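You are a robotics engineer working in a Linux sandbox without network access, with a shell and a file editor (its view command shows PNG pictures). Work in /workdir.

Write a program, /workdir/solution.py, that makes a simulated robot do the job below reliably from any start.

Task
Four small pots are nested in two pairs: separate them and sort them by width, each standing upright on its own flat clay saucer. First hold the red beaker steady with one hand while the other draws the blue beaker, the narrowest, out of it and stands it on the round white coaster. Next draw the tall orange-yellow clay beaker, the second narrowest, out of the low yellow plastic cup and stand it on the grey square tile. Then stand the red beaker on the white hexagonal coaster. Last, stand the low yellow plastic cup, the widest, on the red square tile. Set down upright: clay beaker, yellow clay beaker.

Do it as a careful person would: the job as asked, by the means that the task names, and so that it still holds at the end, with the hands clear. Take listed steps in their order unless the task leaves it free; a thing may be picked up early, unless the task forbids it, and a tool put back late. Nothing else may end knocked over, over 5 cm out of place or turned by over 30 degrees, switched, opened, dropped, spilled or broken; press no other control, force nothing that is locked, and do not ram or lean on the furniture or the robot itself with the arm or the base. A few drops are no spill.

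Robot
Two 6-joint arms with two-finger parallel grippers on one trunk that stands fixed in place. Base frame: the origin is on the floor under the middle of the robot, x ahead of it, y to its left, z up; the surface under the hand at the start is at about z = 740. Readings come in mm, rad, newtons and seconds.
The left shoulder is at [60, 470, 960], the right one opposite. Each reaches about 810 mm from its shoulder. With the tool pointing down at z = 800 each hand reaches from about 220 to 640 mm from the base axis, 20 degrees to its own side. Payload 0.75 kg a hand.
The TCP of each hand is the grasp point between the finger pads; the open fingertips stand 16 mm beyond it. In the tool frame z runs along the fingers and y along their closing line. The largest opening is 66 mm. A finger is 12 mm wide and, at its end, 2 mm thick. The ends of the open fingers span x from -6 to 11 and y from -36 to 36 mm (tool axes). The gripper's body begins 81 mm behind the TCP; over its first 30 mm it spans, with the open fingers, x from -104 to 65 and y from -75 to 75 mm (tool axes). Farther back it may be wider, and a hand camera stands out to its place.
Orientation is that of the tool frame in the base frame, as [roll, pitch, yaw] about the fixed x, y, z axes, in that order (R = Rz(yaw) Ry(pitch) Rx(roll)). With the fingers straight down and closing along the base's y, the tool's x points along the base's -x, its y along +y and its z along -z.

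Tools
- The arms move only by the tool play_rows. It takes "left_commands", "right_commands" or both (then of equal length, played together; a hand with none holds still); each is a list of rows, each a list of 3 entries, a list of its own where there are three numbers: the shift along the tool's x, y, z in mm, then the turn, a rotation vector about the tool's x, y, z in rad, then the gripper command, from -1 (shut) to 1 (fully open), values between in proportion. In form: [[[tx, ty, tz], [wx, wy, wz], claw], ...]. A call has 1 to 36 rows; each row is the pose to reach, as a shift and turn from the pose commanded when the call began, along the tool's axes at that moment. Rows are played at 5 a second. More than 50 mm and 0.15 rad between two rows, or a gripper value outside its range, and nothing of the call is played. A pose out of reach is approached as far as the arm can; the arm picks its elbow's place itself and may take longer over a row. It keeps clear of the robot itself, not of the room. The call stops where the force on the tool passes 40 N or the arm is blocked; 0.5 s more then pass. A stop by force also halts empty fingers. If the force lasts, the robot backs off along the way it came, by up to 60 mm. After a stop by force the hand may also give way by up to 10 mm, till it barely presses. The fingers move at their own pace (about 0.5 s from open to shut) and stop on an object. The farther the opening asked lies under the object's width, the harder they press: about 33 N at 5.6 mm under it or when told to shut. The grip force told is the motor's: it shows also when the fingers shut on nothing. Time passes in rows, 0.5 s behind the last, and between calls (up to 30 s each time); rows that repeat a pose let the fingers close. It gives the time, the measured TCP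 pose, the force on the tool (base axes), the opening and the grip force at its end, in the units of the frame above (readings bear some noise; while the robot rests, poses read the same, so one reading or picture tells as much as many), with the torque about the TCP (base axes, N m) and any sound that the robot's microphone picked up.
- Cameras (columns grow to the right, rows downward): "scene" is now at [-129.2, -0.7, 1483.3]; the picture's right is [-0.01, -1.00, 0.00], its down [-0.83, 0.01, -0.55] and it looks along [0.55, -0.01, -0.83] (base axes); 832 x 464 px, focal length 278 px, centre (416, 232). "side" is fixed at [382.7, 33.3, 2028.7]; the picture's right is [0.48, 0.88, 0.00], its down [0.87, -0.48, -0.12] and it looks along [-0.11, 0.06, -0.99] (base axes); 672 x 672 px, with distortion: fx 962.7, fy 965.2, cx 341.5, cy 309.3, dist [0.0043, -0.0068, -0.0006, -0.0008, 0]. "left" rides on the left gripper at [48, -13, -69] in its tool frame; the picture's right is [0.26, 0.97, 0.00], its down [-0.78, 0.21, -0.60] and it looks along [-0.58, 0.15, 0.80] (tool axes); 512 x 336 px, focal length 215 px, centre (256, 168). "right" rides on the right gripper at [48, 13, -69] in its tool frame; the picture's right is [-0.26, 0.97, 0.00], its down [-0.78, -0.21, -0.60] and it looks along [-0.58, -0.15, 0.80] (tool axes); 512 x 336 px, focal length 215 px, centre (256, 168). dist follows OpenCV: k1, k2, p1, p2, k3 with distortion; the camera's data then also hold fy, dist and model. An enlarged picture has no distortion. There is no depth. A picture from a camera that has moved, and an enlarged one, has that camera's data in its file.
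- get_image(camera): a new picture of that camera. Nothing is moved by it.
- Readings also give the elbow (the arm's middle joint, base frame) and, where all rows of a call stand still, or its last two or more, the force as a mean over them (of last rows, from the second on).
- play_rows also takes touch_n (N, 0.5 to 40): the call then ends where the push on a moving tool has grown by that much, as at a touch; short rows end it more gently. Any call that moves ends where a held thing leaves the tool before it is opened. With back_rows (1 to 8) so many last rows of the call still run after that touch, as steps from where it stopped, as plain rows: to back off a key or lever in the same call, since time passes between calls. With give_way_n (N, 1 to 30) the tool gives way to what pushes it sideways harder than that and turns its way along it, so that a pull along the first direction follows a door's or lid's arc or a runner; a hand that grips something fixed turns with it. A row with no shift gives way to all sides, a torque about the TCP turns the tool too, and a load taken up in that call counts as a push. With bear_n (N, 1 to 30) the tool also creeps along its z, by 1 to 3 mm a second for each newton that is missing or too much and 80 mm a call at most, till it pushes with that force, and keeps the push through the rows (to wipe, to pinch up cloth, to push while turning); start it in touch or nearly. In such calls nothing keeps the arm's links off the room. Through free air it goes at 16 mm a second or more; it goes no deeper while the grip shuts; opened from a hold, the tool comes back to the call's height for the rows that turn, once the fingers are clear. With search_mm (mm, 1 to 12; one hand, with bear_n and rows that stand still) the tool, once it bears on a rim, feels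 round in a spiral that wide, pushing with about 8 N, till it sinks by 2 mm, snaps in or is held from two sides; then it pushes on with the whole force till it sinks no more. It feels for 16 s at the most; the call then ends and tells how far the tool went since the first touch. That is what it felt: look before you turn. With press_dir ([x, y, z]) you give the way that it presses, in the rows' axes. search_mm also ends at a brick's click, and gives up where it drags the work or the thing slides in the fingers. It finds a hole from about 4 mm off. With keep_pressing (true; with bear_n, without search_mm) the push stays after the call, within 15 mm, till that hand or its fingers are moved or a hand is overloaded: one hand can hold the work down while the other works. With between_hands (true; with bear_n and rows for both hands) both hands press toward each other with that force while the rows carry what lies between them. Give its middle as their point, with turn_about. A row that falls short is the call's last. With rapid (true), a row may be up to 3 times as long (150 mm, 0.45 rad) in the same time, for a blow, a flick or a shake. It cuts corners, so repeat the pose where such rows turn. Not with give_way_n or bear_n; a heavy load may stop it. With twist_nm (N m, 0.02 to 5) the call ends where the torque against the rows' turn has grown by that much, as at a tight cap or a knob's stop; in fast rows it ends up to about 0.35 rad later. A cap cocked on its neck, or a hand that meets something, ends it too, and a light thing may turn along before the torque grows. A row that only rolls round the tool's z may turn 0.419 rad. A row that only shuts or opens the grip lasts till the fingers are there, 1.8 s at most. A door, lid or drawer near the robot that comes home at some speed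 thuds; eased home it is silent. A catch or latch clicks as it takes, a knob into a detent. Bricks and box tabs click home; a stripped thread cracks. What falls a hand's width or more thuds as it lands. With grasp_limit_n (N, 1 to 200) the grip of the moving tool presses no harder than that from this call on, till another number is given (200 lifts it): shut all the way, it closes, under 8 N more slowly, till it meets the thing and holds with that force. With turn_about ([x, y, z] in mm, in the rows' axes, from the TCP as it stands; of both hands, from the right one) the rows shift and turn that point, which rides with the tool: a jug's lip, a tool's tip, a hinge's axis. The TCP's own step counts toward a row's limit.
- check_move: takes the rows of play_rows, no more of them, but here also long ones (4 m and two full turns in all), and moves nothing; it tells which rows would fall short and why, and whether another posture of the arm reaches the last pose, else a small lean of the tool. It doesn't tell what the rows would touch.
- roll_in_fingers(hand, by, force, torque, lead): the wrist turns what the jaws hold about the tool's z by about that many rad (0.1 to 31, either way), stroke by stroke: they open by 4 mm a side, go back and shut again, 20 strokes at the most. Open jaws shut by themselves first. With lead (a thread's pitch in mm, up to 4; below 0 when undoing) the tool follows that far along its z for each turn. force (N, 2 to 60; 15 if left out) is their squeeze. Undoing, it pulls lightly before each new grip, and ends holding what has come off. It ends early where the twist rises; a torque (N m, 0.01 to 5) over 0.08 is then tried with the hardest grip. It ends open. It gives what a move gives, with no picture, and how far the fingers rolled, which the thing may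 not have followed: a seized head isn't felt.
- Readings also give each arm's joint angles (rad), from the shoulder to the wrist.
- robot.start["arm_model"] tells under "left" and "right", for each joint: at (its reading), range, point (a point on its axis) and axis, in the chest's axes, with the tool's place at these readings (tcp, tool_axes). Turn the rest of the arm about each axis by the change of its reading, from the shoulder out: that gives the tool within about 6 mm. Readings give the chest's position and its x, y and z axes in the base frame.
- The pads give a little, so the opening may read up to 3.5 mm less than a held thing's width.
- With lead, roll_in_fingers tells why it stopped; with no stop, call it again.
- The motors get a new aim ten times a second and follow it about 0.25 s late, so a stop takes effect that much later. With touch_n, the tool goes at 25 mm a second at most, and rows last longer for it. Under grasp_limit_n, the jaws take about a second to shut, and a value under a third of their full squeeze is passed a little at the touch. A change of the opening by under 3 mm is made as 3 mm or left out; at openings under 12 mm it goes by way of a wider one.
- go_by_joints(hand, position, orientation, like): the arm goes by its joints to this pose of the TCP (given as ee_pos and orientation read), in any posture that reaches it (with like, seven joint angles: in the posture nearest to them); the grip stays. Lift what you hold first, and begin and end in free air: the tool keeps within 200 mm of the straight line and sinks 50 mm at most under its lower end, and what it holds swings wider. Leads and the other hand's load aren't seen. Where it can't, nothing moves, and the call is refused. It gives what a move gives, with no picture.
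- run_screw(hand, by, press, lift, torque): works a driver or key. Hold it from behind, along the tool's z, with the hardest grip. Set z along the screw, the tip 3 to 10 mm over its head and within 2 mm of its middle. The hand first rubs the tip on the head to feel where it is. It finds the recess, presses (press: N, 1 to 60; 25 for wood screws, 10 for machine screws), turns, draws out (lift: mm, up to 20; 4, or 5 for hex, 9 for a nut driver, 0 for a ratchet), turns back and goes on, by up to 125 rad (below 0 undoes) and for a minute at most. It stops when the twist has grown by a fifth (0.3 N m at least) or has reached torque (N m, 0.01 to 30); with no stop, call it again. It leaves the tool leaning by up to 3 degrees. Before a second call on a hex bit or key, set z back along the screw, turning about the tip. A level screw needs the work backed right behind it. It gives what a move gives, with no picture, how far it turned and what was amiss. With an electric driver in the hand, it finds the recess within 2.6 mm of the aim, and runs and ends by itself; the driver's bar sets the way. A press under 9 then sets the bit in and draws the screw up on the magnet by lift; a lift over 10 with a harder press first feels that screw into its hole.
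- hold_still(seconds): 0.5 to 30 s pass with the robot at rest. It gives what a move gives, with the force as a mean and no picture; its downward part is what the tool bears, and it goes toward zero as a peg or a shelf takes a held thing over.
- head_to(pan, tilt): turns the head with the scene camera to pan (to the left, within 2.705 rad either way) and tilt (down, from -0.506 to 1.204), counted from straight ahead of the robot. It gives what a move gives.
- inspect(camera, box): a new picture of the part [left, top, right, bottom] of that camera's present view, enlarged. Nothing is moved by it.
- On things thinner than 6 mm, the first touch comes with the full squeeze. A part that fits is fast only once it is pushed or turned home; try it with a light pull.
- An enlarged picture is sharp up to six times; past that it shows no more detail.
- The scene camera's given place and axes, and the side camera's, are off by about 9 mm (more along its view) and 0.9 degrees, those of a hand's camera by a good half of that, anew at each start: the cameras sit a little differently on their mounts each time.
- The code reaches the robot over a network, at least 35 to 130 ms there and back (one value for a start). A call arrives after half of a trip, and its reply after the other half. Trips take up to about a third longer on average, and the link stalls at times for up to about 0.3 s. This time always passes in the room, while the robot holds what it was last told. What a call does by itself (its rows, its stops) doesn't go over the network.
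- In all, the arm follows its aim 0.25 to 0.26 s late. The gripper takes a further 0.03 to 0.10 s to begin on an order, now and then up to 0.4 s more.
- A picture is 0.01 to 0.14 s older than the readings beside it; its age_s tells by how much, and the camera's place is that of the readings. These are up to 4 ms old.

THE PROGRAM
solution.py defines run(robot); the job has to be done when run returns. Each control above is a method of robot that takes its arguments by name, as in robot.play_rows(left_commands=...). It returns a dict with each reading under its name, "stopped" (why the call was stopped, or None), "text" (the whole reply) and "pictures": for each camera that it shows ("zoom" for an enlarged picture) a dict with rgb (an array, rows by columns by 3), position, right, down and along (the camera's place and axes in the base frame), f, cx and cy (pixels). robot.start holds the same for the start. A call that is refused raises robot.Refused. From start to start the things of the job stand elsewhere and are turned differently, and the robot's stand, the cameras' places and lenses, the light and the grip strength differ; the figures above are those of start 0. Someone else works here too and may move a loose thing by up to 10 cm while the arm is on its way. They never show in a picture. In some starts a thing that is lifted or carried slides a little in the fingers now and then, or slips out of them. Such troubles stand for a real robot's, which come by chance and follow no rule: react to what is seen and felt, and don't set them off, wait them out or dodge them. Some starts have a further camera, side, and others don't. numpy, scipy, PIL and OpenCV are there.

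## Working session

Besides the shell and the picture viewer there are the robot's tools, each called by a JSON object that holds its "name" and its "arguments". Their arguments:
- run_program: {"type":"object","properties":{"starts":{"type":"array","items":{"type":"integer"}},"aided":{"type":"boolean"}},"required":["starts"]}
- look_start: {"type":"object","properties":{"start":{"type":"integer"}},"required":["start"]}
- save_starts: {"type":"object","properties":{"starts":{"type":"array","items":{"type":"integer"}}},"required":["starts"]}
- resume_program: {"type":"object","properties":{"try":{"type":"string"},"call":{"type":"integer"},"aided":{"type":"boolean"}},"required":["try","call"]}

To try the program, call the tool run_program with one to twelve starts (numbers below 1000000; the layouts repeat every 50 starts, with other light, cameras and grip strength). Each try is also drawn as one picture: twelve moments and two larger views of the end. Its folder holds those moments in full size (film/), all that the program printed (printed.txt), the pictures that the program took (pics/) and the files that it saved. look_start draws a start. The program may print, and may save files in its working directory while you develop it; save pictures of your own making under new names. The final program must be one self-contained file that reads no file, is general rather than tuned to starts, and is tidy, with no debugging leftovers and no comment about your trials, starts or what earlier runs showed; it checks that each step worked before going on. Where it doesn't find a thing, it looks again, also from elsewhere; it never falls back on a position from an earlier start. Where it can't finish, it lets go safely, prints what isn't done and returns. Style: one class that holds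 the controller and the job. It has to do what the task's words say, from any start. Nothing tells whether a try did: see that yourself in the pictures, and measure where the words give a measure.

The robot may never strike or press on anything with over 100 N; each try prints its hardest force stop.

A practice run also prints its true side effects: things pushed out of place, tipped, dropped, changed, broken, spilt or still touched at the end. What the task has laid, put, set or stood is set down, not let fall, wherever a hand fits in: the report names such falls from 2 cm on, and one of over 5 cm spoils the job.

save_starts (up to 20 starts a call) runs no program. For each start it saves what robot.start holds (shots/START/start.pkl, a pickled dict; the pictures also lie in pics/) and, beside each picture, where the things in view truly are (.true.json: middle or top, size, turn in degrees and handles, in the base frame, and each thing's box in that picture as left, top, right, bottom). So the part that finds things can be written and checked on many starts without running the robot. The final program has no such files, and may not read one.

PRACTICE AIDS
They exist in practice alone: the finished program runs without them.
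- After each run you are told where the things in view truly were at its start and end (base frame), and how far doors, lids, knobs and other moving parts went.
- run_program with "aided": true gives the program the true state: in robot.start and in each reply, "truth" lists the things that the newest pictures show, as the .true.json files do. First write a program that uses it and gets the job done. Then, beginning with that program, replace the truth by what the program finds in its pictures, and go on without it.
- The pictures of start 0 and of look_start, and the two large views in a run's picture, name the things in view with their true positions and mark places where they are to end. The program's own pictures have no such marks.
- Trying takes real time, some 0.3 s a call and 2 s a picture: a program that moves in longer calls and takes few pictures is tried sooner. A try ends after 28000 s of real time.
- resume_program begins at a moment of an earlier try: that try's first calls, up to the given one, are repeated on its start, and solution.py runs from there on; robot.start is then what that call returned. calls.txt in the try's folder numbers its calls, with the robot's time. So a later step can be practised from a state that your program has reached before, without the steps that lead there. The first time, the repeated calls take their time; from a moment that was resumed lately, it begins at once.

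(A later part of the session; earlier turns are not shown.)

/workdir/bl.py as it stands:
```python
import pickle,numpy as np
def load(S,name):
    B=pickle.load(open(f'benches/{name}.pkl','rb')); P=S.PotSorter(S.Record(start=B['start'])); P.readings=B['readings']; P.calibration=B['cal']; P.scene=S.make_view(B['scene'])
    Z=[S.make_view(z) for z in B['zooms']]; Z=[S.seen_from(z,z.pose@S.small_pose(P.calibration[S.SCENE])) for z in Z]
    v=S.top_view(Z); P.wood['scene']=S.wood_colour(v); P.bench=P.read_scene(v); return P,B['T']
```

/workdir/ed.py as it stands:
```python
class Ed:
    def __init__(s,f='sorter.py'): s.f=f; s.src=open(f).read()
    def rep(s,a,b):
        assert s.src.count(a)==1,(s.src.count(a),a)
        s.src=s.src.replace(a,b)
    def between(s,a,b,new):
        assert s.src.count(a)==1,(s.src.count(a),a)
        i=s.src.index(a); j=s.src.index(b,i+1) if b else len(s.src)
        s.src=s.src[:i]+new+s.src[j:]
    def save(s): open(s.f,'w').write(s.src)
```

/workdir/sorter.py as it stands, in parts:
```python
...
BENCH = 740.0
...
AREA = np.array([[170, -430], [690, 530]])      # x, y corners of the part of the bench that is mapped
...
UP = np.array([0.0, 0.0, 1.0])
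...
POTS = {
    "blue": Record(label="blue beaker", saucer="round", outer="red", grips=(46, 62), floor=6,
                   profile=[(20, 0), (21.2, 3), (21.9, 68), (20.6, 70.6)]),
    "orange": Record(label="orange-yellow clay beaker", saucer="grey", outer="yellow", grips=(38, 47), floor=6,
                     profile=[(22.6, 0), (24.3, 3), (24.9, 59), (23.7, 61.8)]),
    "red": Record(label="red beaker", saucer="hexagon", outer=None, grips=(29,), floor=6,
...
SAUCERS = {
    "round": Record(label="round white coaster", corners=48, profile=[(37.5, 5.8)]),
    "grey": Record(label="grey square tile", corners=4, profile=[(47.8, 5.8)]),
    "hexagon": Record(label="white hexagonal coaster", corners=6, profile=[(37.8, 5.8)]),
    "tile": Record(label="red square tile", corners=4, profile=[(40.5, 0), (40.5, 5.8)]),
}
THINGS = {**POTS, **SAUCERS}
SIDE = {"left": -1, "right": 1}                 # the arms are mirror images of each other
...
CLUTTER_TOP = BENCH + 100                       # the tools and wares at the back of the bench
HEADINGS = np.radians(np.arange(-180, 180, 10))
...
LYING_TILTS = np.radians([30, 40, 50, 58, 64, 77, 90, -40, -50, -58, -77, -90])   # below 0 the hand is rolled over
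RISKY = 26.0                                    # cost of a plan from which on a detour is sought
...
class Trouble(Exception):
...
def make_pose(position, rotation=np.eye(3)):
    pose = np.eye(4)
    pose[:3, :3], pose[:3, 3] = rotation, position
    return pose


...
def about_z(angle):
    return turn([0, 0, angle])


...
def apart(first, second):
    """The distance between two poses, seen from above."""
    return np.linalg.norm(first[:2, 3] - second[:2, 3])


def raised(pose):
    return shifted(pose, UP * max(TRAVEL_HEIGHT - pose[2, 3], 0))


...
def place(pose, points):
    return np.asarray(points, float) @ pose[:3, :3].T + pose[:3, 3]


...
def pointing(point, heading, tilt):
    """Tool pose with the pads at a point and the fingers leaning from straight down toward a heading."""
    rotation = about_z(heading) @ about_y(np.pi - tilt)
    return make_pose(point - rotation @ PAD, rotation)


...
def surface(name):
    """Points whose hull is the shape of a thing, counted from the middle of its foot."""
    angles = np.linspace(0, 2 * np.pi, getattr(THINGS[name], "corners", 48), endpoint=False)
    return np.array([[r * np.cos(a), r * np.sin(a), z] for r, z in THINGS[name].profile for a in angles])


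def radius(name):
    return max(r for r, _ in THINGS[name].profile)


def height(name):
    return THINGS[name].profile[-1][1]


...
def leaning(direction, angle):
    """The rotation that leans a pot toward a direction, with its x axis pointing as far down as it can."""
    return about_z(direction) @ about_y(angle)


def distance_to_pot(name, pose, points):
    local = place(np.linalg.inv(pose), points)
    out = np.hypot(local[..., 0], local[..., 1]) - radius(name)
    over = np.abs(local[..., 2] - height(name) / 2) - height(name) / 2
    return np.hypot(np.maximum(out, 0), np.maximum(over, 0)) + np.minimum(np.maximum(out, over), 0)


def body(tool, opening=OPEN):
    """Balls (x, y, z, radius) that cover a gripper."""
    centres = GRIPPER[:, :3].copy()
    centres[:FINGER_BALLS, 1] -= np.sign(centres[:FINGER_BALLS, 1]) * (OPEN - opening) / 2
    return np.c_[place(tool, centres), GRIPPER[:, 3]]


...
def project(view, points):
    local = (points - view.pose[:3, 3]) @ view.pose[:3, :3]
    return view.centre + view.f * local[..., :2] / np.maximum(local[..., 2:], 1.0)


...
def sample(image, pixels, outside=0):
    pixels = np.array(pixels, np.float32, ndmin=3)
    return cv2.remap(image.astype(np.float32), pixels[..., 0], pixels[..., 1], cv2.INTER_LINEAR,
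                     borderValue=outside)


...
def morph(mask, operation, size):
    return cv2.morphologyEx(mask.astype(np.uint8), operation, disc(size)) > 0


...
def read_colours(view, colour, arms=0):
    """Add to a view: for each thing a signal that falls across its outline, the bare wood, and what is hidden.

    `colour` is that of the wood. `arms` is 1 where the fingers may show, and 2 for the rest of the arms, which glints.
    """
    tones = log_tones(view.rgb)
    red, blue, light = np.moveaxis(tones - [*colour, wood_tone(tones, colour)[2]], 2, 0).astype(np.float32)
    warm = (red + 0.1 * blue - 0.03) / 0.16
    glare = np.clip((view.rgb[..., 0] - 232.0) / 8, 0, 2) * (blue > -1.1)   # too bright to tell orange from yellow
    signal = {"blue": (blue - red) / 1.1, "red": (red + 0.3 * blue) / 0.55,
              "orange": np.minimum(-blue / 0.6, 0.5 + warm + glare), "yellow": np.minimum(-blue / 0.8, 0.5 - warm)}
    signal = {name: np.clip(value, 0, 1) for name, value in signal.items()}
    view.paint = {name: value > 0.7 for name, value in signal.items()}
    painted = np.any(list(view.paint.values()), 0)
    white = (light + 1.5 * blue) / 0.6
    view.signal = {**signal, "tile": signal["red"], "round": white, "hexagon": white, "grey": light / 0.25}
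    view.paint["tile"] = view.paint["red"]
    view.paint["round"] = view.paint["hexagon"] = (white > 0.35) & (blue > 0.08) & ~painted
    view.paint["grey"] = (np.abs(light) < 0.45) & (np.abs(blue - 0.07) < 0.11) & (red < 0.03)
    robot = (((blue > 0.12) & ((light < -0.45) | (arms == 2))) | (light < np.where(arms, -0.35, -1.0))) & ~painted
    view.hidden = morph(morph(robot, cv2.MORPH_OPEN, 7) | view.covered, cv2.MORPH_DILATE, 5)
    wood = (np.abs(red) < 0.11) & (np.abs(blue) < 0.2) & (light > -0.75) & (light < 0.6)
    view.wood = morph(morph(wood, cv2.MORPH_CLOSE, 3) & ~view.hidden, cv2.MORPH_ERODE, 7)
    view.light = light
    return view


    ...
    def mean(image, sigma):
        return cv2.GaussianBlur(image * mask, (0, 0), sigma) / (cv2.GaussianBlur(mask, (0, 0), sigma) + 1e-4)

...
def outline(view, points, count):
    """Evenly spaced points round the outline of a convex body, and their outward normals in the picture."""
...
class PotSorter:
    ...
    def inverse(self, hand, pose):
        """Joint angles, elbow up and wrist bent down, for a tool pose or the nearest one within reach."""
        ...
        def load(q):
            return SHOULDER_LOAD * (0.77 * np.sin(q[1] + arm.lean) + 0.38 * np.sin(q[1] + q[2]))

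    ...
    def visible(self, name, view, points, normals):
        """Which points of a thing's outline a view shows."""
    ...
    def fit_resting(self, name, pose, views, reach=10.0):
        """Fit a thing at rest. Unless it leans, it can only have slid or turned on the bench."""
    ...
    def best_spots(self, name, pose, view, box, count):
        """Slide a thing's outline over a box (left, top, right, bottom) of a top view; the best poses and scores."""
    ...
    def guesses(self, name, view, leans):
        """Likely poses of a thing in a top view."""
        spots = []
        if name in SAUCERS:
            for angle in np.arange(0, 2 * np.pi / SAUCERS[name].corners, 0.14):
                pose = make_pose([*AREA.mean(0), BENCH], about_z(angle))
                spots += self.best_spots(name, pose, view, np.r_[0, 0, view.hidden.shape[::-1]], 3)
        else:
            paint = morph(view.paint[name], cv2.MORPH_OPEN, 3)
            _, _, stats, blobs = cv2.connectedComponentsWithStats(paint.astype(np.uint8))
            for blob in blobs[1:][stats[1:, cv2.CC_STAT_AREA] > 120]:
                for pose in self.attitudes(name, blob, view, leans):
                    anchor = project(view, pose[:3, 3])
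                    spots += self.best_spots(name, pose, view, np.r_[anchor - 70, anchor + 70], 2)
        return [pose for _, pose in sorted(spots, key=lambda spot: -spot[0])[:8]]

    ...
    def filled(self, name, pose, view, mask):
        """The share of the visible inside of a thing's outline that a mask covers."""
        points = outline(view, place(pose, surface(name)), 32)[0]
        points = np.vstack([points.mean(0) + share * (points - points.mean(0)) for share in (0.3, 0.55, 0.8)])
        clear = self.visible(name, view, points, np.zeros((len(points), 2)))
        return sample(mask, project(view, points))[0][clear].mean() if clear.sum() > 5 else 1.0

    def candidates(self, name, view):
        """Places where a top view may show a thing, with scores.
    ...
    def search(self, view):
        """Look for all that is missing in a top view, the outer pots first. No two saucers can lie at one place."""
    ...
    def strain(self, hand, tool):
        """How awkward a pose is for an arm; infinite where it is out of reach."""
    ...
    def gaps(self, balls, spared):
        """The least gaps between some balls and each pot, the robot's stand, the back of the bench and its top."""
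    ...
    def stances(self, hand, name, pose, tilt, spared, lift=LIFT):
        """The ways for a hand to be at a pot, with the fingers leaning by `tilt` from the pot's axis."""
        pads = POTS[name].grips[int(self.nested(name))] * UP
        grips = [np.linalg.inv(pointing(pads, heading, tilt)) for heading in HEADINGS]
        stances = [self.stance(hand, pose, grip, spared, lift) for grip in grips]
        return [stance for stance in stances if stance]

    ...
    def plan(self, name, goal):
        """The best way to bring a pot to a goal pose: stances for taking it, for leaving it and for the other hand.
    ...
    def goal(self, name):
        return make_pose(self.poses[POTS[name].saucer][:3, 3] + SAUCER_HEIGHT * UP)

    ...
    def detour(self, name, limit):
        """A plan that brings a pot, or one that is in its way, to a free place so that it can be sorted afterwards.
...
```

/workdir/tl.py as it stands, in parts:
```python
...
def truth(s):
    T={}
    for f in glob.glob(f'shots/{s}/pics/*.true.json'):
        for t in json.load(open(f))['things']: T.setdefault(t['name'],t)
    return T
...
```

```bash
cd /workdir && cat > t40.py <<'E'
import sys,glob,pickle,importlib,numpy as np,bl,os
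from multiprocessing import Pool
import sorter as S
from sorter import *
D=dict(pickle.load(open('t38.pkl','rb')))
def ring(P,name,pose,view,mask,shares):
    points = outline(view, place(pose, surface(name)), 32)[0]
    points = np.vstack([points.mean(0) + share * (points - points.mean(0)) for share in shares])
    clear = P.visible(name, view, points, np.zeros((len(points), 2)))
    return sample(mask, project(view, points))[0][clear].mean() if clear.sum() > 5 else 1.0
def one(f):
    name=f[8:-4]; P,T=bl.load(S,name); v=P.bench
    for n in POTS: P.poses[n]=make_pose([*T[n]['centre'][:2],T[n]['foot_top_z'][0]])
    txy=[c for c in D[name] if c['n']=='grey' and c['rank']==0][0]['xy']
    for n in POTS: P.poses[n][:2,3]+=txy-T['grey']['centre'][:2]
    light=v.light; t=make_pose([*txy,BENCH],about_z(np.radians(T['grey']['yaw']+45)))
    rough=cv2.GaussianBlur(np.abs(light-cv2.GaussianBlur(light,(0,0),2)),(0,0),2); rough/=np.median(rough[v.wood])
    out={}; sig=v.signal['grey']
    for k in (1,2,4):
        v.signal['grey']=sig*k; spots=[]
        for angle in np.arange(0,np.pi/2,0.14): spots+=P.best_spots('grey',make_pose([*AREA.mean(0),BENCH],about_z(angle)),v,np.r_[0,0,v.hidden.shape[::-1]],8)
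        spots.sort(key=lambda s:-s[0]); spots=[s for i,s in enumerate(spots) if all(apart(s[1],o[1])>15 for o in spots[:i])]
        tr=[i for i,s in enumerate(spots) if apart(s[1],t)<12]; out[k]=(tr[0] if tr else 99, spots[tr[0]][0]/max(s[0] for s in spots if apart(s[1],t)>12) if tr else 0)
        if k==1: G=[s[1] for s in spots[:12]]
    v.signal['grey']=sig; res=[]
    for g in [t]+G:
        r=P.fit_resting('grey',g,[v],5.)
        res.append((apart(r.pose,t)<12,r.support,r.shown,[[ring(P,'grey',r.pose,v,v.paint['grey']&(rough<x),sh) for x in (.8,.65,.5)] for sh in ((.3,.55,.8),(.2,.4,.6),(1.25,1.4))],r.pose[:2,3]))
    return name,out,res
if __name__=='__main__':
    pickle.dump(Pool(2).map(one,sorted(glob.glob('benches/*.pkl')),chunksize=2),open('t40.pkl','wb'))
E
time python3 t40.py && python3 - <<'E'
import pickle,numpy as np
np.set_printoptions(precision=2,suppress=True,linewidth=200)
D=pickle.load(open('t40.pkl','rb')); q=[0,2,10,50,90,98,100]
for k in (1,2,4): print('k',k,'rank',np.bincount([min(o[k][0],20) for _,o,_ in D]),np.percentile([o[k][1] for _,o,_ in D],q))
Tr=[r[0] for _,_,r in D]; Fa=[c for _,_,r in D for c in r if not c[0] and c[1]>.5]
for j in range(3):
    for i,lab in enumerate(('in','in2','out')): print(j,lab,np.percentile([c[3][i][j] for c in Tr],q),np.percentile([c[3][i][j] for c in Fa],q))
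    for lab,f in dict(a=lambda c:c[1]*c[3][0][j]**.5*(1-c[3][2][j]),b=lambda c:c[1]*c[3][1][j]**.5*(1-c[3][2][j]),c=lambda c:c[1]*max(c[3][1][j]-c[3][2][j],0)**.5,d=lambda c:c[1]*max(c[3][1][j]-c[3][2][j],0)).items():
        print('   score',lab,np.percentile([f(c) for c in Tr],[0,2,10,50]),np.percentile([f(c) for c in Fa],[50,90,98,100]))
E
```

```text
k 1 rank [111   0   0   0   0   0   0   1] [0.83 1.07 1.24 1.43 1.57 1.66 1.67]
k 2 rank [107   3   1   0   0   0   0   0   0   0   0   0   0   0   0   0   0   0   0   0   1] [0.   0.97 1.14 1.32 1.44 1.49 1.52]
k 4 rank [104   4   0   1   1   0   1   0   0   0   0   0   0   0   0   0   0   0   0   0   1] [0.   0.89 1.05 1.21 1.3  1.32 1.34]
0 in [0.71 0.72 0.74 0.78 0.85 0.89 0.92] [0.   0.01 0.02 0.21 0.43 0.82 0.91]
0 in2 [1. 1. 1. 1. 1. 1. 1.] [0.   0.   0.02 0.21 0.5  0.95 0.96]
0 out [0.12 0.15 0.22 0.3  0.41 0.44 0.45] [0.   0.02 0.04 0.15 0.28 0.32 0.45]
   score a [0.35 0.42 0.51 0.59] [0.22 0.35 0.39 0.54]
   score b [0.4  0.46 0.56 0.66] [0.22 0.37 0.43 0.57]
   score c [0.54 0.62 0.7  0.8 ] [0.16 0.39 0.47 0.61]
   score d [0.4  0.46 0.56 0.66] [0.04 0.26 0.4  0.55]
1 in [0.68 0.69 0.71 0.74 0.79 0.82 0.84] [0.   0.   0.   0.12 0.33 0.78 0.88]
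1 in2 [1. 1. 1. 1. 1. 1. 1.] [0.   0.   0.   0.11 0.36 0.93 0.96]
1 out [0.06 0.07 0.11 0.18 0.26 0.31 0.32] [0.   0.   0.02 0.09 0.2  0.25 0.32]
   score a [0.42 0.5  0.6  0.68] [0.18 0.29 0.39 0.57]
   score b [0.5  0.57 0.68 0.79] [0.17 0.33 0.43 0.6 ]
   score c [0.6  0.69 0.76 0.88] [0.1  0.32 0.48 0.62]
   score d [0.5  0.57 0.68 0.79] [0.02 0.16 0.4  0.58]
2 in [0.66 0.67 0.67 0.71 0.74 0.76 0.78] [0.   0.   0.   0.05 0.29 0.73 0.84]
2 in2 [0.97 0.98 1.   1.   1.   1.   1.  ] [0.   0.   0.   0.05 0.28 0.88 0.95]
2 out [0.   0.   0.02 0.07 0.13 0.18 0.2 ] [0.   0.   0.   0.04 0.14 0.21 0.25]
   score a [0.5  0.6  0.67 0.76] [0.13 0.27 0.41 0.59]
   score b [0.61 0.71 0.79 0.9 ] [0.13 0.31 0.45 0.63]
   score c [0.66 0.77 0.83 0.94] [0.06 0.31 0.49 0.64]
   score d [0.61 0.71 0.79 0.9 ] [0.01 0.16 0.41 0.61]
real	1m40.547s
user	3m11.716s
sys	0m4.286s
```

```bash
cd /workdir && python3 - <<'E'
import pickle,numpy as np
np.set_printoptions(precision=2,suppress=True,linewidth=200)
D=pickle.load(open('t40.pkl','rb')); q=[0,2,10,50,90,98,100]
F=[(n,c) for n,_,r in D for c in r if not c[0]]
for n,c in sorted(F,key=lambda x:-x[1][1]*x[1][3][1][1]**.5*min(x[1][2]/.6,1))[:14]: print(n,c[4].round(),f"sup {c[1]:.2f} shown {c[2]:.2f}",np.array(c[3])[:,1])
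E38=pickle.load(open('t38.pkl','rb'))
print('true tones',np.percentile([c['tone'] for _,o in E38 for c in o if c['n']=='grey' and c['rank']==0],q,axis=0).T)
print('false plain tones',np.percentile([c['tone'] for _,o in E38 for c in o if c['n']=='grey' and not c['true'] and not c['other'] and c['tex']<.55 and c['sup']>.5],q,axis=0).T)
E
```

```text
013_start37 [ 662. -352.] sup 0.67 shown 0.67 [0.86 0.95 0.09]
008_start6 [649. 284.] sup 0.67 shown 0.75 [0.78 0.92 0.14]
023_start106 [650. 281.] sup 0.67 shown 0.75 [0.76 0.9  0.14]
010_start9 [650. 243.] sup 0.65 shown 0.75 [0.79 0.94 0.17]
014_start63 [648. 292.] sup 0.67 shown 0.75 [0.76 0.9  0.14]
009_start6 [652. 285.] sup 0.66 shown 0.73 [0.77 0.91 0.17]
025_start1002 [648. 191.] sup 0.64 shown 0.75 [0.78 0.91 0.15]
015_start109 [647. 246.] sup 0.67 shown 0.75 [0.73 0.83 0.15]
014_start52 [647. 190.] sup 0.63 shown 0.74 [0.74 0.9  0.14]
013_start38 [647. 244.] sup 0.67 shown 0.75 [0.69 0.79 0.14]
025_start1016 [647. 191.] sup 0.60 shown 0.60 [0.77 0.94 0.14]
026_start1125 [598. 201.] sup 0.60 shown 0.92 [0.76 0.94 0.26]
009_start2 [648. 190.] sup 0.62 shown 0.71 [0.75 0.87 0.17]
008_start2 [648. 191.] sup 0.59 shown 0.67 [0.76 0.88 0.16]
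true tones [[-0.07 -0.06 -0.06 -0.04 -0.04 -0.03 -0.03]
 [ 0.04  0.05  0.06  0.07  0.09  0.11  0.12]
 [-0.17 -0.13 -0.04  0.04  0.1   0.12  0.15]]
false plain tones [[-0.13 -0.12 -0.04 -0.04 -0.03 -0.03 -0.03]
 [ 0.01  0.02  0.02  0.03  0.05  0.07  0.08]
 [ 0.15  0.18  0.2   0.25  0.3   0.32  0.33]]
```

```bash
cd /workdir && cat > edit23.py <<'E'
from ed import Ed
e=Ed()
e.rep('''    view.paint["grey"] = (np.abs(light) < 0.45) & (np.abs(blue - 0.07) < 0.11) & (red < 0.03)
''','')
e.rep('''    view.light = light
    return view
''','''    grey = (np.abs(light + 0.1) < 0.35) & (np.abs(blue - 0.07) < 0.11) & (red < 0.03)
    view.paint["grey"], view.light = grey & plain(light, view.wood), light
    return view


def plain(light, wood):
    """The parts of a picture that have much less pattern than the wood."""
    rough = cv2.GaussianBlur(np.abs(light - cv2.GaussianBlur(light, (0, 0), 2)), (0, 0), 2)
    usual = np.median(rough[wood]) if wood.any() else 0.0
    return morph(morph(rough < 0.65 * usual, cv2.MORPH_OPEN, 13), cv2.MORPH_DILATE, 15)
''')
e.rep('''                spots += self.best_spots(name, pose, view, np.r_[0, 0, view.hidden.shape[::-1]], 3)
''','''                spots += self.best_spots(name, pose, view, np.r_[0, 0, view.hidden.shape[::-1]], 15)
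            spots = [(score * self.filled(name, pose, view, view.paint[name]), pose) for score, pose in spots]
''')
e.save()
E
python3 edit23.py && cat > t41.py <<'E'
"""true and best false candidate score of each saucer on the cached benches"""
import sys,glob,pickle,time,numpy as np,bl
from multiprocessing import Pool
import sorter as S
from sorter import *
D=dict(pickle.load(open('t38.pkl','rb')))
def one(f):
    name=f[8:-4]; P,T=bl.load(S,name); v=P.bench; t0=time.process_time(); P.search(v); dt=time.process_time()-t0
    txy={c['n']:c['xy'] for c in D[name] if c['rank']==0}
    err=max(np.linalg.norm(P.poses[n][:2,3]-txy[n]) if n in P.poses else 999 for n in SAUCERS)
    for n in SAUCERS: P.poses.pop(n,None)
    C=P.candidates('grey',v); t=max([c.score for c in C if np.linalg.norm(c.pose[:2,3]-txy['grey'])<12]+[0])
    g=P.guesses('grey',v,[0]); rank=[np.linalg.norm(p[:2,3]-txy['grey'])<12 for p in g].index(True)
    px=project(v,np.r_[txy['grey'],746]).astype(int); v.hidden[max(px[1]-55,0):px[1]+55,max(px[0]-55,0):px[0]+55]=True
    C=P.candidates('grey',v); fa=max([(c.score,*c.pose[:2,3].round()) for c in C]+[(0,)])
    return name,err,t,rank,fa,dt
if __name__=='__main__':
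    R=Pool(2).map(one,sorted(glob.glob('benches/*.pkl')),chunksize=2)
    print('err',max(r[1] for r in R),'true',np.sort([r[2] for r in R])[:6].round(2),'rank',np.bincount([r[3] for r in R]),'time',np.mean([r[5] for r in R]))
    for r in R:
        if r[4][0] or r[1]>3: print(r)
E
time python3 t41.py
```

```text
err 0.3266310118233471 true [0.72 0.81 0.81 0.82 0.82 0.82] rank [112] time 3.333970722794643
('008_start2', np.float64(0.08569287277515421), np.float64(0.9791666666666666), 0, (np.float64(0.509059436737545), np.float64(648.0), np.float64(190.0)), 3.2400578840000005)
('008_start6', np.float64(0.19871507551500592), np.float64(0.8125), 0, (np.float64(0.5828836361567179), np.float64(649.0), np.float64(284.0)), 3.075715984000002)
('009_start2', np.float64(0.044948836037297706), np.float64(0.96875), 0, (np.float64(0.5242505424162921), np.float64(648.0), np.float64(190.0)), 2.9398785509999996)
('009_start6', np.float64(0.06647934601523167), np.float64(0.84375), 0, (np.float64(0.5753245915685381), np.float64(652.0), np.float64(285.0)), 3.0957196379999985)
('010_start9', np.float64(0.07464205691276041), np.float64(0.9791666666666666), 0, (np.float64(0.5696759604745442), np.float64(650.0), np.float64(243.0)), 3.1629818249999957)
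('014_start51', np.float64(0.12171776334439967), np.float64(0.8854166666666666), 0, (np.float64(0.6201813163028823), np.float64(663.0), np.float64(294.0)), 3.344623074999987)
('014_start52', np.float64(0.06594679594963028), np.float64(0.9791666666666666), 0, (np.float64(0.46902821938196815), np.float64(647.0), np.float64(200.0)), 2.9372077079999883)
('014_start63', np.float64(0.040992058806245076), np.float64(0.9791666666666666), 0, (np.float64(0.5440444548924763), np.float64(648.0), np.float64(292.0)), 3.5875156550000042)
('023_start106', np.float64(0.14138495617746236), np.float64(0.8125), 0, (np.float64(0.5370984474817911), np.float64(650.0), np.float64(281.0)), 3.3353991339999993)
('023_start264', np.float64(0.0252834593837466), np.float64(0.9791666666666666), 0, (np.float64(0.47594847839869814), np.float64(601.0), np.float64(198.0)), 3.439761935000007)
('023_start274', np.float64(0.020394703477321734), np.float64(0.8958333333333334), 0, (np.float64(0.4665586600142918), np.float64(595.0), np.float64(201.0)), 3.2773525899999925)
('025_start1002', np.float64(0.0546136122808216), np.float64(0.9895833333333334), 0, (np.float64(0.5646899938583374), np.float64(648.0), np.float64(191.0)), 2.804048487999978)
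('025_start1016', np.float64(0.04469054033303979), np.float64(1.0), 0, (np.float64(0.5371358579602734), np.float64(647.0), np.float64(191.0)), 3.3692597659999706)
('026_start1125', np.float64(0.033523763861711374), np.float64(0.9479166666666666), 0, (np.float64(0.44852385263551364), np.float64(598.0), np.float64(201.0)), 2.828429712000002)
real	6m7.119s
user	11m51.384s
sys	0m3.408s
```

```bash
cd /workdir && grep -n -A60 "122 190s" runs/026_start1027/log.txt | cut -c1-170 | head -75; grep -n -B8 "122 190s" runs/026_start1027/log.txt | cut -c1-170 | head -12
```

```text
142:[122 190s] PRINT the right arm was stopped: stopped in row 7 (right hand): the held thing left the tool; the commanded pose is now the measured one
143-[123 192s]   fingers right 66.0 65.9 0.0
144-[124 199s]   move right [ 333. -429.  997.] off [-1.4  0.7 -4.8] 0.8 F [3.9, -1.0, 1.0]
145-[124 199s] SURVEY
146-[128 199s] update 
147-      red [322. 139. 740.] err [ 2.  -1.8 -0.5] tilt 0.0/0 
148-      yellow [318. -57. 740.] err [2.1 0.4 0.3] tilt 0.0/0 
149-      blue [285. 251. 747.] err [ 2.3 -2.4  0.3] tilt 0.0/0 
150-      round [286. 251. 740.] err [ 1.3 -2.2  0.5] tilt 0.0/0 
151-      hexagon [434. 157. 740.] err [ 0.1 -1.6  0.5] tilt 0.0/0 
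152-      tile [397. -12. 740.] err [ 1.4 -0.1  0.5] tilt 0.0/0 
153-      grey [ 292. -160.  740.] err [1.8 1.1 0.5] tilt 0.0/0 
154-      orange [400. -85. 764.] err [ 1.5  1.3 -1. ] tilt 90.0/89
155-[128 199s] EXAMINE orange
156-[129 206s]   move right [333. -49. 862.] off [ 0.4 -2.4 -0.7] 1.0 F [-0.4, 0.3, -1.2]
157-[130 206s]   view right True [ 0.2  0.  -0.1]
158-[131 206s]   hollow orange 0.341 [ 0.8 -0.6  0. ]
159-[132 212s]   move right [ 333. -429.  997.] off [-1.   1.  -4.8] 1.4 F [6.9, 1.7, 2.4]
160-[132 212s] PLAN orange False
161-[132 212s] DETOUR orange
162-[132 212s] PLAN orange False
163-[132 212s] PLAN orange False
164-[132 212s] PLAN orange False
165-[132 212s] PLAN orange False
166-[132 212s] PLAN orange False
167-[132 212s] PLAN orange False
168-[132 212s] PLAN orange False
169-[132 212s] PLAN orange False
170-[132 212s] PLAN orange False
171-[132 212s] PLAN orange False
172-[132 212s] PLAN orange False
173-[132 212s] PLAN orange False
174-[132 212s] PLAN orange False
175-[132 212s] PLAN orange False
176-[132 212s] PLAN orange False
177-[132 212s] PLAN orange False
178-[132 212s] PLAN orange False
179-[132 212s] PLAN orange False
180-[132 212s] PLAN yellow 6.2 right h130 t20 c3.1 > right h120 t20 c2.9 
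181-[132 212s] PLAN orange False
182-[132 212s] PLAN yellow 5.9 right h130 t20 c3.1 > right h130 t20 c2.7 
183-[132 212s] PLAN orange False
184-[132 212s] PLAN yellow 7.7 left h-40 t10 c3.4 > left h-40 t10 c3.7 
185-[132 212s] PLAN orange False
186-[132 212s] PLAN yellow 7.0 right h30 t10 c3.2 > right h60 t10 c3.2 
187-[132 212s] PLAN orange False
188-[132 212s] PLAN yellow 10.1 left h-90 t10 c3.8 > left h-150 t10 c5.1 
189-[132 212s] PLAN orange False
190-[132 212s] PLAN yellow 10.3 right h20 t20 c3.6 > right h30 t20 c6.6 
191-[132 212s] PLAN orange False
192-[132 212s] PLAN red 3.4 left h-150 t30 c1.9 > left h-120 t30 c1.3 
193-[132 212s] PLAN orange False
194-[132 212s] PLAN red 4.0 left h-150 t30 c1.9 > left h-120 t30 c1.9 
195-[132 212s] PLAN orange False
196-[132 212s] PLAN red 4.4 left h-30 t10 c2.4 > left h-30 t10 c1.6 
197-[132 212s] PLAN orange False
198-[132 212s] PLAN red 4.5 right h90 t40 c1.9 > right h80 t40 c2.5 
199-[132 212s] PLAN orange False
200-[132 212s] PLAN red 5.3 left h150 t20 c1.6 > left h100 t20 c3.1 
201-[132 212s] PLAN orange False
202-[132 212s] PLAN red 7.9 right h100 t50 c1.9 > right h60 t50 c5.1 
134-[116 184s]   fingers right 0 48.8 32.3
135-[116 184s] LIFT right orange
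136-[117 184s]   view right True [ 0.  -0.1 -0.1]
137-[118 184s]     load orange shown 0.51 sup 0.90 err [ 1.9  0.6 -0.9] tilt 2.9/0 in hand [20.4  1.9 53.3] foot z 743.2
138-[119 187s]   move right [322. -59. 849.] off [ 0.5 -2.  -2.7] 0.5 F [0.6, 1.5, -2.6]
139-[120 187s]   view right True [-1.2 -0.8 -0.7]
140-[121 187s]     load orange shown 1.32 sup 0.99 err [ 2.9  1.2 -2.7] tilt 3.2/0 in hand [19.8  0.3 55.6] foot z 786.5
141-[121 187s] SET_DOWN
142:[122 190s] PRINT the right arm was stopped: stopped in row 7 (right hand): the held thing left the tool; the commanded pose is now the measured one
```

```bash
cd /workdir && cat > t42.py <<'E'
import bl,sys,numpy as np,importlib
for mod in ('sorter_025','sorter'):
    S=importlib.import_module(mod); from sorter import *
    P,T=bl.load(S,'026_start1027')
    P.poses=dict(red=make_pose([322,139,740]),yellow=make_pose([318,-57,740]),blue=make_pose([285,251,747]),round=make_pose([286,251,740]),hexagon=make_pose([434,157,740]),tile=make_pose([397,-12,740]),grey=make_pose([292,-160,740]),orange=make_pose([400,-85,764.5],leaning(np.arctan2(-.6,.8),np.pi/2)))
    print(mod,P.plan('orange',P.goal('orange')).cost, getattr(P.detour('orange',np.inf),'cost',None))
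    for hand in SIDE:
        for tilt in LYING_TILTS:
            t=P.stances(hand,'orange',P.poses['orange'],tilt,['orange']); l=P.stances(hand,'orange',P.goal('orange'),tilt,['orange'])
            grips=[np.linalg.inv(pointing(38*UP,h,tilt)) for h in HEADINGS]; tools=[P.poses['orange']@np.linalg.inv(g) for g in grips]
            k=int(np.argmin([x[2,2] for x in tools])); x=tools[k]
            print(hand,round(np.degrees(tilt)),'takes',len(t),round(min([s.cost for s in t]+[99]),1),'leaves',len(l),round(min([s.cost for s in l]+[99]),1),'| upper: strain',round(P.strain(hand,x),1),round(P.strain(hand,raised(x)),1),'q',np.degrees(P.inverse(hand,x)).round(),'gaps',P.gaps(body(x),['orange']).round())
E
python3 t42.py | awk 'NR==1||NR>25'
```

```text
sorter_025 inf 24.66499355374582
sorter inf 24.66499355374582
left 30 takes 0 99 leaves 5 3.1 | upper: strain inf inf q [ 53.  85.  11.  22. 140.  26.] gaps [ 82. 219. 340. 227. -97. -74.]
left 40 takes 0 99 leaves 5 2.0 | upper: strain inf inf q [ 54.  83.  11.  17. 133.  23.] gaps [ 82. 219. 341. 227. -96.  -7.]
left 50 takes 0 99 leaves 4 3.7 | upper: strain inf inf q [ 54.  82.  11.  13. 125.  21.] gaps [ 82. 219. 341. 227. -69.  24.]
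left 58 takes 0 99 leaves 0 99 | upper: strain inf inf q [ 55.  80.  11.  11. 119.  20.] gaps [ 83. 220. 341. 228. -48.  23.]
left 64 takes 0 99 leaves 0 99 | upper: strain inf inf q [ 55.  80.  11.   9. 114.  20.] gaps [ 83. 220. 340. 227. -34.  22.]
left 77 takes 0 99 leaves 0 99 | upper: strain inf inf q [ 56.  78.  11.   4. 103.  20.] gaps [ 84. 205. 321. 209. -10.  22.]
left 90 takes 0 99 leaves 0 99 | upper: strain inf inf q [57. 78. 11. -0. 91. 20.] gaps [ 71. 186. 303. 190.   2.  21.]
left -40 takes 0 99 leaves 4 2.6 | upper: strain inf inf q [  54.   83.   11.   18.  133. -157.] gaps [ 82. 219. 341. 227. -45.  25.]
left -50 takes 0 99 leaves 2 11.5 | upper: strain inf inf q [  54.   81.   11.   14.  125. -159.] gaps [ 82. 219. 341. 227. -42.  24.]
left -58 takes 0 99 leaves 0 99 | upper: strain inf inf q [  55.   80.   11.   11.  119. -160.] gaps [ 83. 220. 340. 216. -37.  23.]
left -77 takes 0 99 leaves 0 99 | upper: strain inf inf q [  56.   78.   11.    4.  103. -160.] gaps [ 82. 192. 297. 177. -20.  22.]
left -90 takes 0 99 leaves 0 99 | upper: strain inf inf q [  57.   78.   11.   -0.   91. -159.] gaps [ 77. 164. 270. 153.  -6.  21.]
right 30 takes 0 99 leaves 23 1.1 | upper: strain inf 1.4 q [26. 72. 44. 51. 98. 54.] gaps [ 82. 219. 340. 227. -97. -74.]
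right 40 takes 0 99 leaves 21 1.3 | upper: strain 1.3 1.0 q [28. 65. 51. 44. 90. 54.] gaps [ 82. 219. 341. 227. -96.  -7.]
right 50 takes 0 99 leaves 16 1.5 | upper: strain 0.5 0.7 q [30. 60. 58. 37. 82. 56.] gaps [ 82. 219. 341. 227. -69.  24.]
right 58 takes 0 99 leaves 8 1.8 | upper: strain 0.2 0.5 q [33. 56. 62. 31. 76. 58.] gaps [ 83. 220. 341. 228. -48.  23.]
right 64 takes 0 99 leaves 4 2.1 | upper: strain 0.2 0.4 q [35. 53. 65. 26. 72. 61.] gaps [ 83. 220. 340. 227. -34.  22.]
right 77 takes 0 99 leaves 0 99 | upper: strain 0.2 0.2 q [39. 49. 70. 14. 65. 69.] gaps [ 84. 205. 321. 209. -10.  22.]
right 90 takes 1 15.8 leaves 0 99 | upper: strain 0.2 0.2 q [44. 47. 73. -0. 60. 81.] gaps [ 71. 186. 303. 190.   2.  21.]
right -40 takes 0 99 leaves 16 0.8 | upper: strain 1.5 1.2 q [  28.   64.   53.   44.   90. -126.] gaps [ 82. 219. 341. 227. -45.  25.]
right -50 takes 0 99 leaves 9 1.1 | upper: strain 0.8 0.9 q [  31.   59.   59.   37.   82. -124.] gaps [ 82. 219. 341. 227. -42.  24.]
right -58 takes 0 99 leaves 0 99 | upper: strain 0.6 0.7 q [  33.   55.   63.   31.   76. -121.] gaps [ 83. 220. 340. 216. -37.  23.]
right -77 takes 0 99 leaves 0 99 | upper: strain 0.4 0.4 q [  40.   49.   71.   14.   65. -110.] gaps [ 82. 192. 297. 177. -20.  22.]
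right -90 takes 0 99 leaves 0 99 | upper: strain 0.3 0.3 q [ 45.  47.  74.   0.  60. -98.] gaps [ 77. 164. 270. 153.  -6.  21.]
```

```bash
cd /workdir && cat tl.py; python3 - <<'E'
from tl import *
import numpy as np,collections
R=collections.defaultdict(list); mx=[]
for s in range(40):
    T=truth(s); p=np.array(T['yellow slip cup']['centre'])
    mx.append(max(T[n]['centre'][0] for n in ('round clay coaster','damp clay tile','hexagonal clay coaster','red clay ornament'))-p[0])
    for n,t in T.items():
        if 'size' in t: R[n].append([*(np.array(t['centre'])-p)[:2],*t['size'],t.get('yaw',0),t.get('foot_top_z',[0,0])[1]])
        else: R[n].append([*(np.array(t['centre'])-p)[:2],0,0,0,0,t['centre'][2]])
for n,r in R.items():
    r=np.array(r,float); print(f'{n:30}',len(r),r.mean(0).round(),r[:,:2].std(0).round())
print(np.sort(mx))
E
```

```text
import json,glob,pickle,sys
import numpy as np
def truth(s):
    T={}
    for f in glob.glob(f'shots/{s}/pics/*.true.json'):
        for t in json.load(open(f))['things']: T.setdefault(t['name'],t)
    return T
def start(s): return pickle.load(open(f'shots/{s}/start.pkl','rb'))
red clay beaker                40 [ -1. 200.  56.  58.  53. -90. 793.] [0. 0.]
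blue clay beaker               40 [  0. 199.  45.  45.  71. -90. 817.] [0. 0.]
round clay coaster             40 [ 88. 332.  76.  77.   7. -17. 747.] [63. 38.]
yellow clay beaker             40 [  0.   0.  51.  51.  62. -90. 806.] [0. 0.]
damp clay tile                 40 [  54. -134.   69.   69.    7.   -1.  747.] [54. 43.]
hexagonal clay coaster         40 [112. 158.  76.  67.   7.   2. 747.] [34. 49.]
yellow slip cup                40 [  0.   0.  62.  60.  33. -90. 772.] [0. 0.]
red clay ornament              40 [ 85.  50.  59.  58.   7. -16. 747.] [61. 54.]
wheel speed dial               40 [275. 340.   0.   0.   0.   0. 794.] [0. 0.]
kitchen scale tare button      20 [214. 495.   0.   0.   0.   0. 759.] [0. 0.]
wheel head                     23 [380. 340.   0.   0.   0.   0. 838.] [0. 0.]
mini pottery wheel             16 [350. 340. 176. 231.  93. -90. 833.] [0. 0.]
damp clay cup                  26 [320. 195.  50.  49.  51. -90. 800.] [0. 0.]
kitchen scale                  3 [300. 550. 170. 220.  18. -90. 758.] [0. 0.]
dry clay vase                  40 [235.  40.  48.  47.  63. -90. 812.] [0. 0.]
ware board                     36 [275. 115. 240. 170.   9. -90. 749.] [0. 0.]
lump of soft clay              28 [ 250. -205.    0.    0.    0.    0.  766.] [0. 0.]
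canvas board                   17 [ 275. -210.  200.  170.   12.  -90.  752.] [0. 0.]
damp clay bowl                 22 [322. 110.  63.  64.  26. -90. 775.] [0. 0.]
unpainted clay star            16 [328.  34.  57.  54.   7. -90. 756.] [0. 0.]
clay roller                    5 [ 335. -210.  180.   26.   26.  -90.  778.] [0. 0.]
[ 96. 108. 114. 114. 115. 118. 124. 126. 128. 129. 130. 130. 131. 134.
 136. 140. 140. 142. 143. 144. 145. 146. 146. 146. 147. 147. 147. 148.
 149. 150. 151. 151. 152. 165. 167. 170. 171. 172. 177. 181.]
```

```bash
cd /workdir && cat > t43.py <<'E'
"""how often can a lying pot be recovered, for several models of the clutter"""
import sys,glob,pickle,time,numpy as np,bl
from multiprocessing import Pool
import sorter as S
from sorter import *
def one(a):
    i,f=a; rng=np.random.default_rng(i); name=f[8:-4]; P,T=bl.load(S,name)
    base={n:make_pose([*T[n]['centre'][:2],T[n]['foot_top_z'][0]]) for n in THINGS}; px=base['yellow'][0,3]
    n=['blue','orange'][i%2]
    if n=='orange': base['blue']=make_pose(base['round'][:3,3]+7*UP)
    o=base[POTS[n].outer][:3,3]
    for _ in range(100):
        b=rng.uniform(-1.3,1.3); mid=o+rng.uniform(65,150)*about_z(b)[:,0]+radius(n)*UP; d=b+rng.choice([0,0,np.pi])+rng.normal(0,.7)
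        R=leaning(d,np.pi/2); pose=make_pose(mid-R[:,2]*height(n)/2,R); pts=place(pose,surface(n))
        if all(distance_to_pot(q,base[q],pts).min()>0 for q in POTS if q!=n) and pts[:,0].max()<px+190: break
    base[n]=pose; out={}; gaps=P.gaps
    for mode in ('now','wall','true'):
        def g(balls,spared):
            r=gaps(balls,spared); p,s=balls[:,:3],balls[:,3]
            if mode=='wall': r[-2]=(np.maximum(px+210-p[:,0],p[:,2]-CLUTTER_TOP)-s).min()
            if mode=='true':
                q=p-base['yellow'][:3,3]; B=np.array([[190,-310,900,700,18],[211,16,260,64,72],[230,-235,280,-175,45],[235,250,470,430,100],[290,-310,900,700,70]])
                r[-2]=min((np.linalg.norm(np.maximum(np.c_[np.maximum(b[0]-q[:,0],q[:,0]-b[2]),np.maximum(b[1]-q[:,1],q[:,1]-b[3]),q[:,2]-b[4]],0),axis=1)-s).min() for b in B)
            return r
        P.gaps=g; P.poses=dict(base); c=P.plan(n,P.goal(n)).cost; dt=None
        if c>RISKY:
            dt=P.detour(n,0.75*c); dt=dt and (dt.name,round(dt.cost))
        out[mode]=(round(c,0),dt)
    print(name,n,(mid-o)[:2].round(),round(np.degrees(d)%360),out,flush=True)
    return out
if __name__=='__main__':
    F=sorted(glob.glob('benches/*.pkl'))[:int(sys.argv[1])]
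    R=Pool(2).map(one,list(enumerate(F)),chunksize=1)
    for m in R[0]: print(m,'direct',sum(r[m][0]<np.inf and not r[m][1] for r in R),'detour',sum(bool(r[m][1]) for r in R),'none',sum(r[m][0]==np.inf and not r[m][1] for r in R))
E
timeout 570 python3 t43.py 60 > /tmp/t43.txt; cat /tmp/t43.txt | sed 's/np.float64//g'
```

```text
008_start1 blue [82. 31.] 25 {'now': (inf, ('blue', 10)), 'wall': (inf, ('blue', 9)), 'true': ((13.0), None)}
008_start3 blue [ 74. -52.] 227 {'now': ((15.0), None), 'wall': ((14.0), None), 'true': ((14.0), None)}
008_start4 orange [ 40. -75.] 276 {'now': ((6.0), None), 'wall': ((6.0), None), 'true': ((6.0), None)}
008_start5 blue [44. 99.] 272 {'now': ((12.0), None), 'wall': ((9.0), None), 'true': ((9.0), None)}
008_start6 orange [94. 95.] 62 {'now': ((30.0), ('orange', 23)), 'wall': ((15.0), None), 'true': ((10.0), None)}
008_start7 blue [94.  9.] 180 {'now': ((12.0), None), 'wall': ((13.0), None), 'true': ((11.0), None)}
008_start2 orange [146.   4.] 309 {'now': (inf, None), 'wall': (inf, ('orange', 19)), 'true': ((23.0), None)}
008_start8 orange [134.  45.] 343 {'now': (inf, None), 'wall': (inf, None), 'true': (inf, None)}
009_start2 orange [51. 73.] 81 {'now': (inf, ('orange', 15)), 'wall': (inf, ('orange', 15)), 'true': (inf, ('orange', 15))}
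009_start3 blue [31. 77.] 259 {'now': ((11.0), None), 'wall': ((10.0), None), 'true': ((10.0), None)}
009_start1 blue [134. -65.] 320 {'now': (inf, None), 'wall': (inf, None), 'true': (inf, None)}
009_start4 orange [ 61. -88.] 284 {'now': ((6.0), None), 'wall': ((6.0), None), 'true': ((5.0), None)}
009_start6 orange [ 80. 112.] 57 {'now': ((17.0), None), 'wall': ((13.0), None), 'true': ((10.0), None)}
010_start10 blue [62. 73.] 292 {'now': (inf, ('blue', 19)), 'wall': (inf, ('blue', 19)), 'true': (inf, ('blue', 19))}
010_start11 orange [118.  65.] 351 {'now': (inf, ('orange', 22)), 'wall': (inf, ('orange', 21)), 'true': (inf, ('orange', 20))}
010_start12 blue [100.  18.] 231 {'now': ((19.0), None), 'wall': ((14.0), None), 'true': ((14.0), None)}
009_start5 blue [116. -88.] 352 {'now': (inf, None), 'wall': (inf, ('blue', 16)), 'true': (inf, ('blue', 15))}
011_start10 blue [122. -33.] 121 {'now': ((14.0), None), 'wall': ((12.0), None), 'true': ((12.0), None)}
010_start9 orange [49. 61.] 1 {'now': (inf, ('orange', 29)), 'wall': (inf, ('orange', 29)), 'true': (inf, ('orange', 29))}
011_start13 blue [ 88. -56.] 160 {'now': ((15.0), None), 'wall': ((17.0), None), 'true': ((13.0), None)}
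011_start14 orange [87. 78.] 110 {'now': (inf, ('orange', 22)), 'wall': (inf, ('orange', 22)), 'true': (inf, ('orange', 22))}
011_start12 orange [141. -30.] 323 {'now': (inf, None), 'wall': (inf, ('orange', 14)), 'true': ((12.0), None)}
011_start15 blue [ 77. -28.] 135 {'now': (inf, ('blue', 11)), 'wall': (inf, ('blue', 11)), 'true': (inf, ('blue', 11))}
012_start17 blue [ 90. -42.] 147 {'now': ((12.0), None), 'wall': ((12.0), None), 'true': ((11.0), None)}
012_start16 orange [105.  58.] 296 {'now': (inf, ('orange', 21)), 'wall': ((16.0), None), 'true': ((10.0), None)}
012_start19 blue [85. -2.] 61 {'now': (inf, None), 'wall': ((13.0), None), 'true': ((8.0), None)}
012_start18 orange [ 41. -50.] 218 {'now': (inf, ('yellow', 7)), 'wall': (inf, ('yellow', 7)), 'true': (inf, ('yellow', 7))}
012_start20 orange [80. 45.] 166 {'now': ((10.0), None), 'wall': ((10.0), None), 'true': ((10.0), None)}
012_start21 blue [ 86. 111.] 211 {'now': ((12.0), None), 'wall': ((12.0), None), 'true': ((11.0), None)}
012_start22 orange [ 42. -99.] 286 {'now': ((10.0), None), 'wall': ((7.0), None), 'true': ((7.0), None)}
012_start23 blue [ 78. -64.] 312 {'now': (inf, ('blue', 16)), 'wall': (inf, ('blue', 16)), 'true': (inf, ('blue', 15))}
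012_start24 orange [35. 61.] 21 {'now': (inf, ('orange', 13)), 'wall': (inf, ('orange', 12)), 'true': (inf, ('orange', 12))}
012_start26 orange [112. -17.] 173 {'now': ((10.0), None), 'wall': ((10.0), None), 'true': ((9.0), None)}
012_start25 blue [ 72. -88.] 336 {'now': (inf, None), 'wall': (inf, None), 'true': (inf, None)}
013_start28 orange [ 95. -43.] 185 {'now': ((14.0), None), 'wall': ((14.0), None), 'true': ((10.0), None)}
013_start29 blue [ 67. -73.] 303 {'now': (inf, ('blue', 12)), 'wall': (inf, ('blue', 12)), 'true': (inf, ('blue', 11))}
013_start30 orange [105.  61.] 57 {'now': (inf, ('orange', 19)), 'wall': (inf, ('orange', 42)), 'true': ((14.0), None)}
013_start31 blue [86. -3.] 3 {'now': (inf, ('blue', 11)), 'wall': (inf, ('blue', 11)), 'true': ((11.0), None)}
012_start27 blue [  39. -134.] 305 {'now': (inf, None), 'wall': (inf, None), 'true': (inf, None)}
013_start32 orange [111.   0.] 145 {'now': ((13.0), None), 'wall': ((13.0), None), 'true': ((13.0), None)}
013_start33 blue [102.  70.] 65 {'now': ((13.0), None), 'wall': ((25.0), None), 'true': ((7.0), None)}
013_start34 orange [ 50. 120.] 268 {'now': ((8.0), None), 'wall': ((8.0), None), 'true': ((8.0), None)}
013_start35 blue [77. 67.] 79 {'now': ((9.0), None), 'wall': ((7.0), None), 'true': ((6.0), None)}
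013_start36 orange [82. 19.] 14 {'now': (inf, ('orange', 15)), 'wall': (inf, ('orange', 10)), 'true': (inf, ('orange', 10))}
013_start37 blue [ 48. -72.] 349 {'now': (inf, ('blue', 12)), 'wall': (inf, ('blue', 12)), 'true': ((12.0), None)}
013_start39 blue [35. 62.] 90 {'now': ((8.0), None), 'wall': ((7.0), None), 'true': ((7.0), None)}
014_start33 orange [104.  76.] 318 {'now': (inf, ('orange', 15)), 'wall': (inf, ('orange', 15)), 'true': ((14.0), None)}
014_start36 blue [111. -33.] 220 {'now': ((11.0), None), 'wall': ((11.0), None), 'true': ((11.0), None)}
014_start51 orange [108. -40.] 279 {'now': ((12.0), None), 'wall': ((9.0), None), 'true': ((6.0), None)}
014_start52 blue [100.  92.] 167 {'now': ((10.0), None), 'wall': ((10.0), None), 'true': ((10.0), None)}
014_start53 orange [37. 83.] 116 {'now': (inf, ('orange', 19)), 'wall': (inf, ('orange', 19)), 'true': (inf, ('orange', 19))}
014_start57 blue [109.  34.] 13 {'now': (inf, ('blue', 13)), 'wall': (inf, ('blue', 13)), 'true': (inf, ('blue', 12))}
014_start58 orange [  37. -120.] 70 {'now': (inf, ('orange', 14)), 'wall': (inf, ('orange', 13)), 'true': (inf, ('orange', 13))}
014_start61 blue [ 82. -72.] 29 {'now': (inf, ('blue', 13)), 'wall': (inf, ('blue', 10)), 'true': ((11.0), None)}
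013_start38 orange [108.  21.] 45 {'now': (inf, None), 'wall': (inf, None), 'true': (inf, None)}
014_start63 orange [ 90. 106.] 108 {'now': ((12.0), None), 'wall': ((12.0), None), 'true': ((12.0), None)}
014_start72 orange [93. 48.] 261 {'now': ((20.0), None), 'wall': ((11.0), None), 'true': ((10.0), None)}
014_start87 blue [123. -67.] 96 {'now': ((16.0), None), 'wall': ((9.0), None), 'true': ((8.0), None)}
014_start71 blue [84. 10.] 216 {'now': (inf, ('blue', 14)), 'wall': (inf, ('blue', 14)), 'true': (inf, ('blue', 14))}
015_start100 orange [132.  31.] 12 {'now': (inf, None), 'wall': (inf, ('orange', 22)), 'true': (inf, ('orange', 19))}
now direct 27 detour 23 none 10
wall direct 30 detour 25 none 5
true direct 38 detour 17 none 5
```

```bash
cd /workdir && cat > t44.py <<'E'
import sys,glob,pickle,time,numpy as np,bl
from multiprocessing import Pool
import sorter as S
from sorter import *
def one(f):
    name=f[8:-4]; P,T=bl.load(S,name); v=P.bench
    rise=np.clip(v.light[3:]-v.light[:-3],0,0.2)*v.wood[3:]
    prof=(((v.light[4:]-v.light[:-4])>0.15)&~v.hidden[4:]).sum(1)
    px=T['yellow']['centre'][0]; x=np.arange(len(prof))+2+AREA[0,0]-px
    first=x[np.argmax(prof>200)] if (prof>200).any() else np.nan
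    return name,prof[(x>0)&(x<175)].max(),prof[(x>=175)&(x<215)].max(),x[(x>=175)&(x<215)][prof[(x>=175)&(x<215)].argmax()],prof[x>=215].max(),first,prof[x<=0].max()
if __name__=='__main__':
    R=Pool(2).map(one,sorted(glob.glob('benches/*.pkl')),chunksize=2)
    A=np.array([r[1:] for r in R],float)
    for lab,c in zip(('before','edge','edge x','behind','first','front'),A.T): print(lab,np.nanpercentile(c,[0,2,10,50,90,98,100]).round(),np.isnan(c).sum())
E
python3 t44.py
```

```text
before [ 70.  75.  82. 100. 122. 158. 170.] 0
edge [319. 356. 382. 438. 532. 570. 622.] 0
edge x [184. 185. 188. 193. 200. 202. 205.] 0
behind [145. 146. 157. 212. 227. 237. 239.] 0
first [-156. -155. -151.  -94.  -54.  -52.  -51.] 0
front [208. 228. 377. 824. 931. 944. 945.] 0
```

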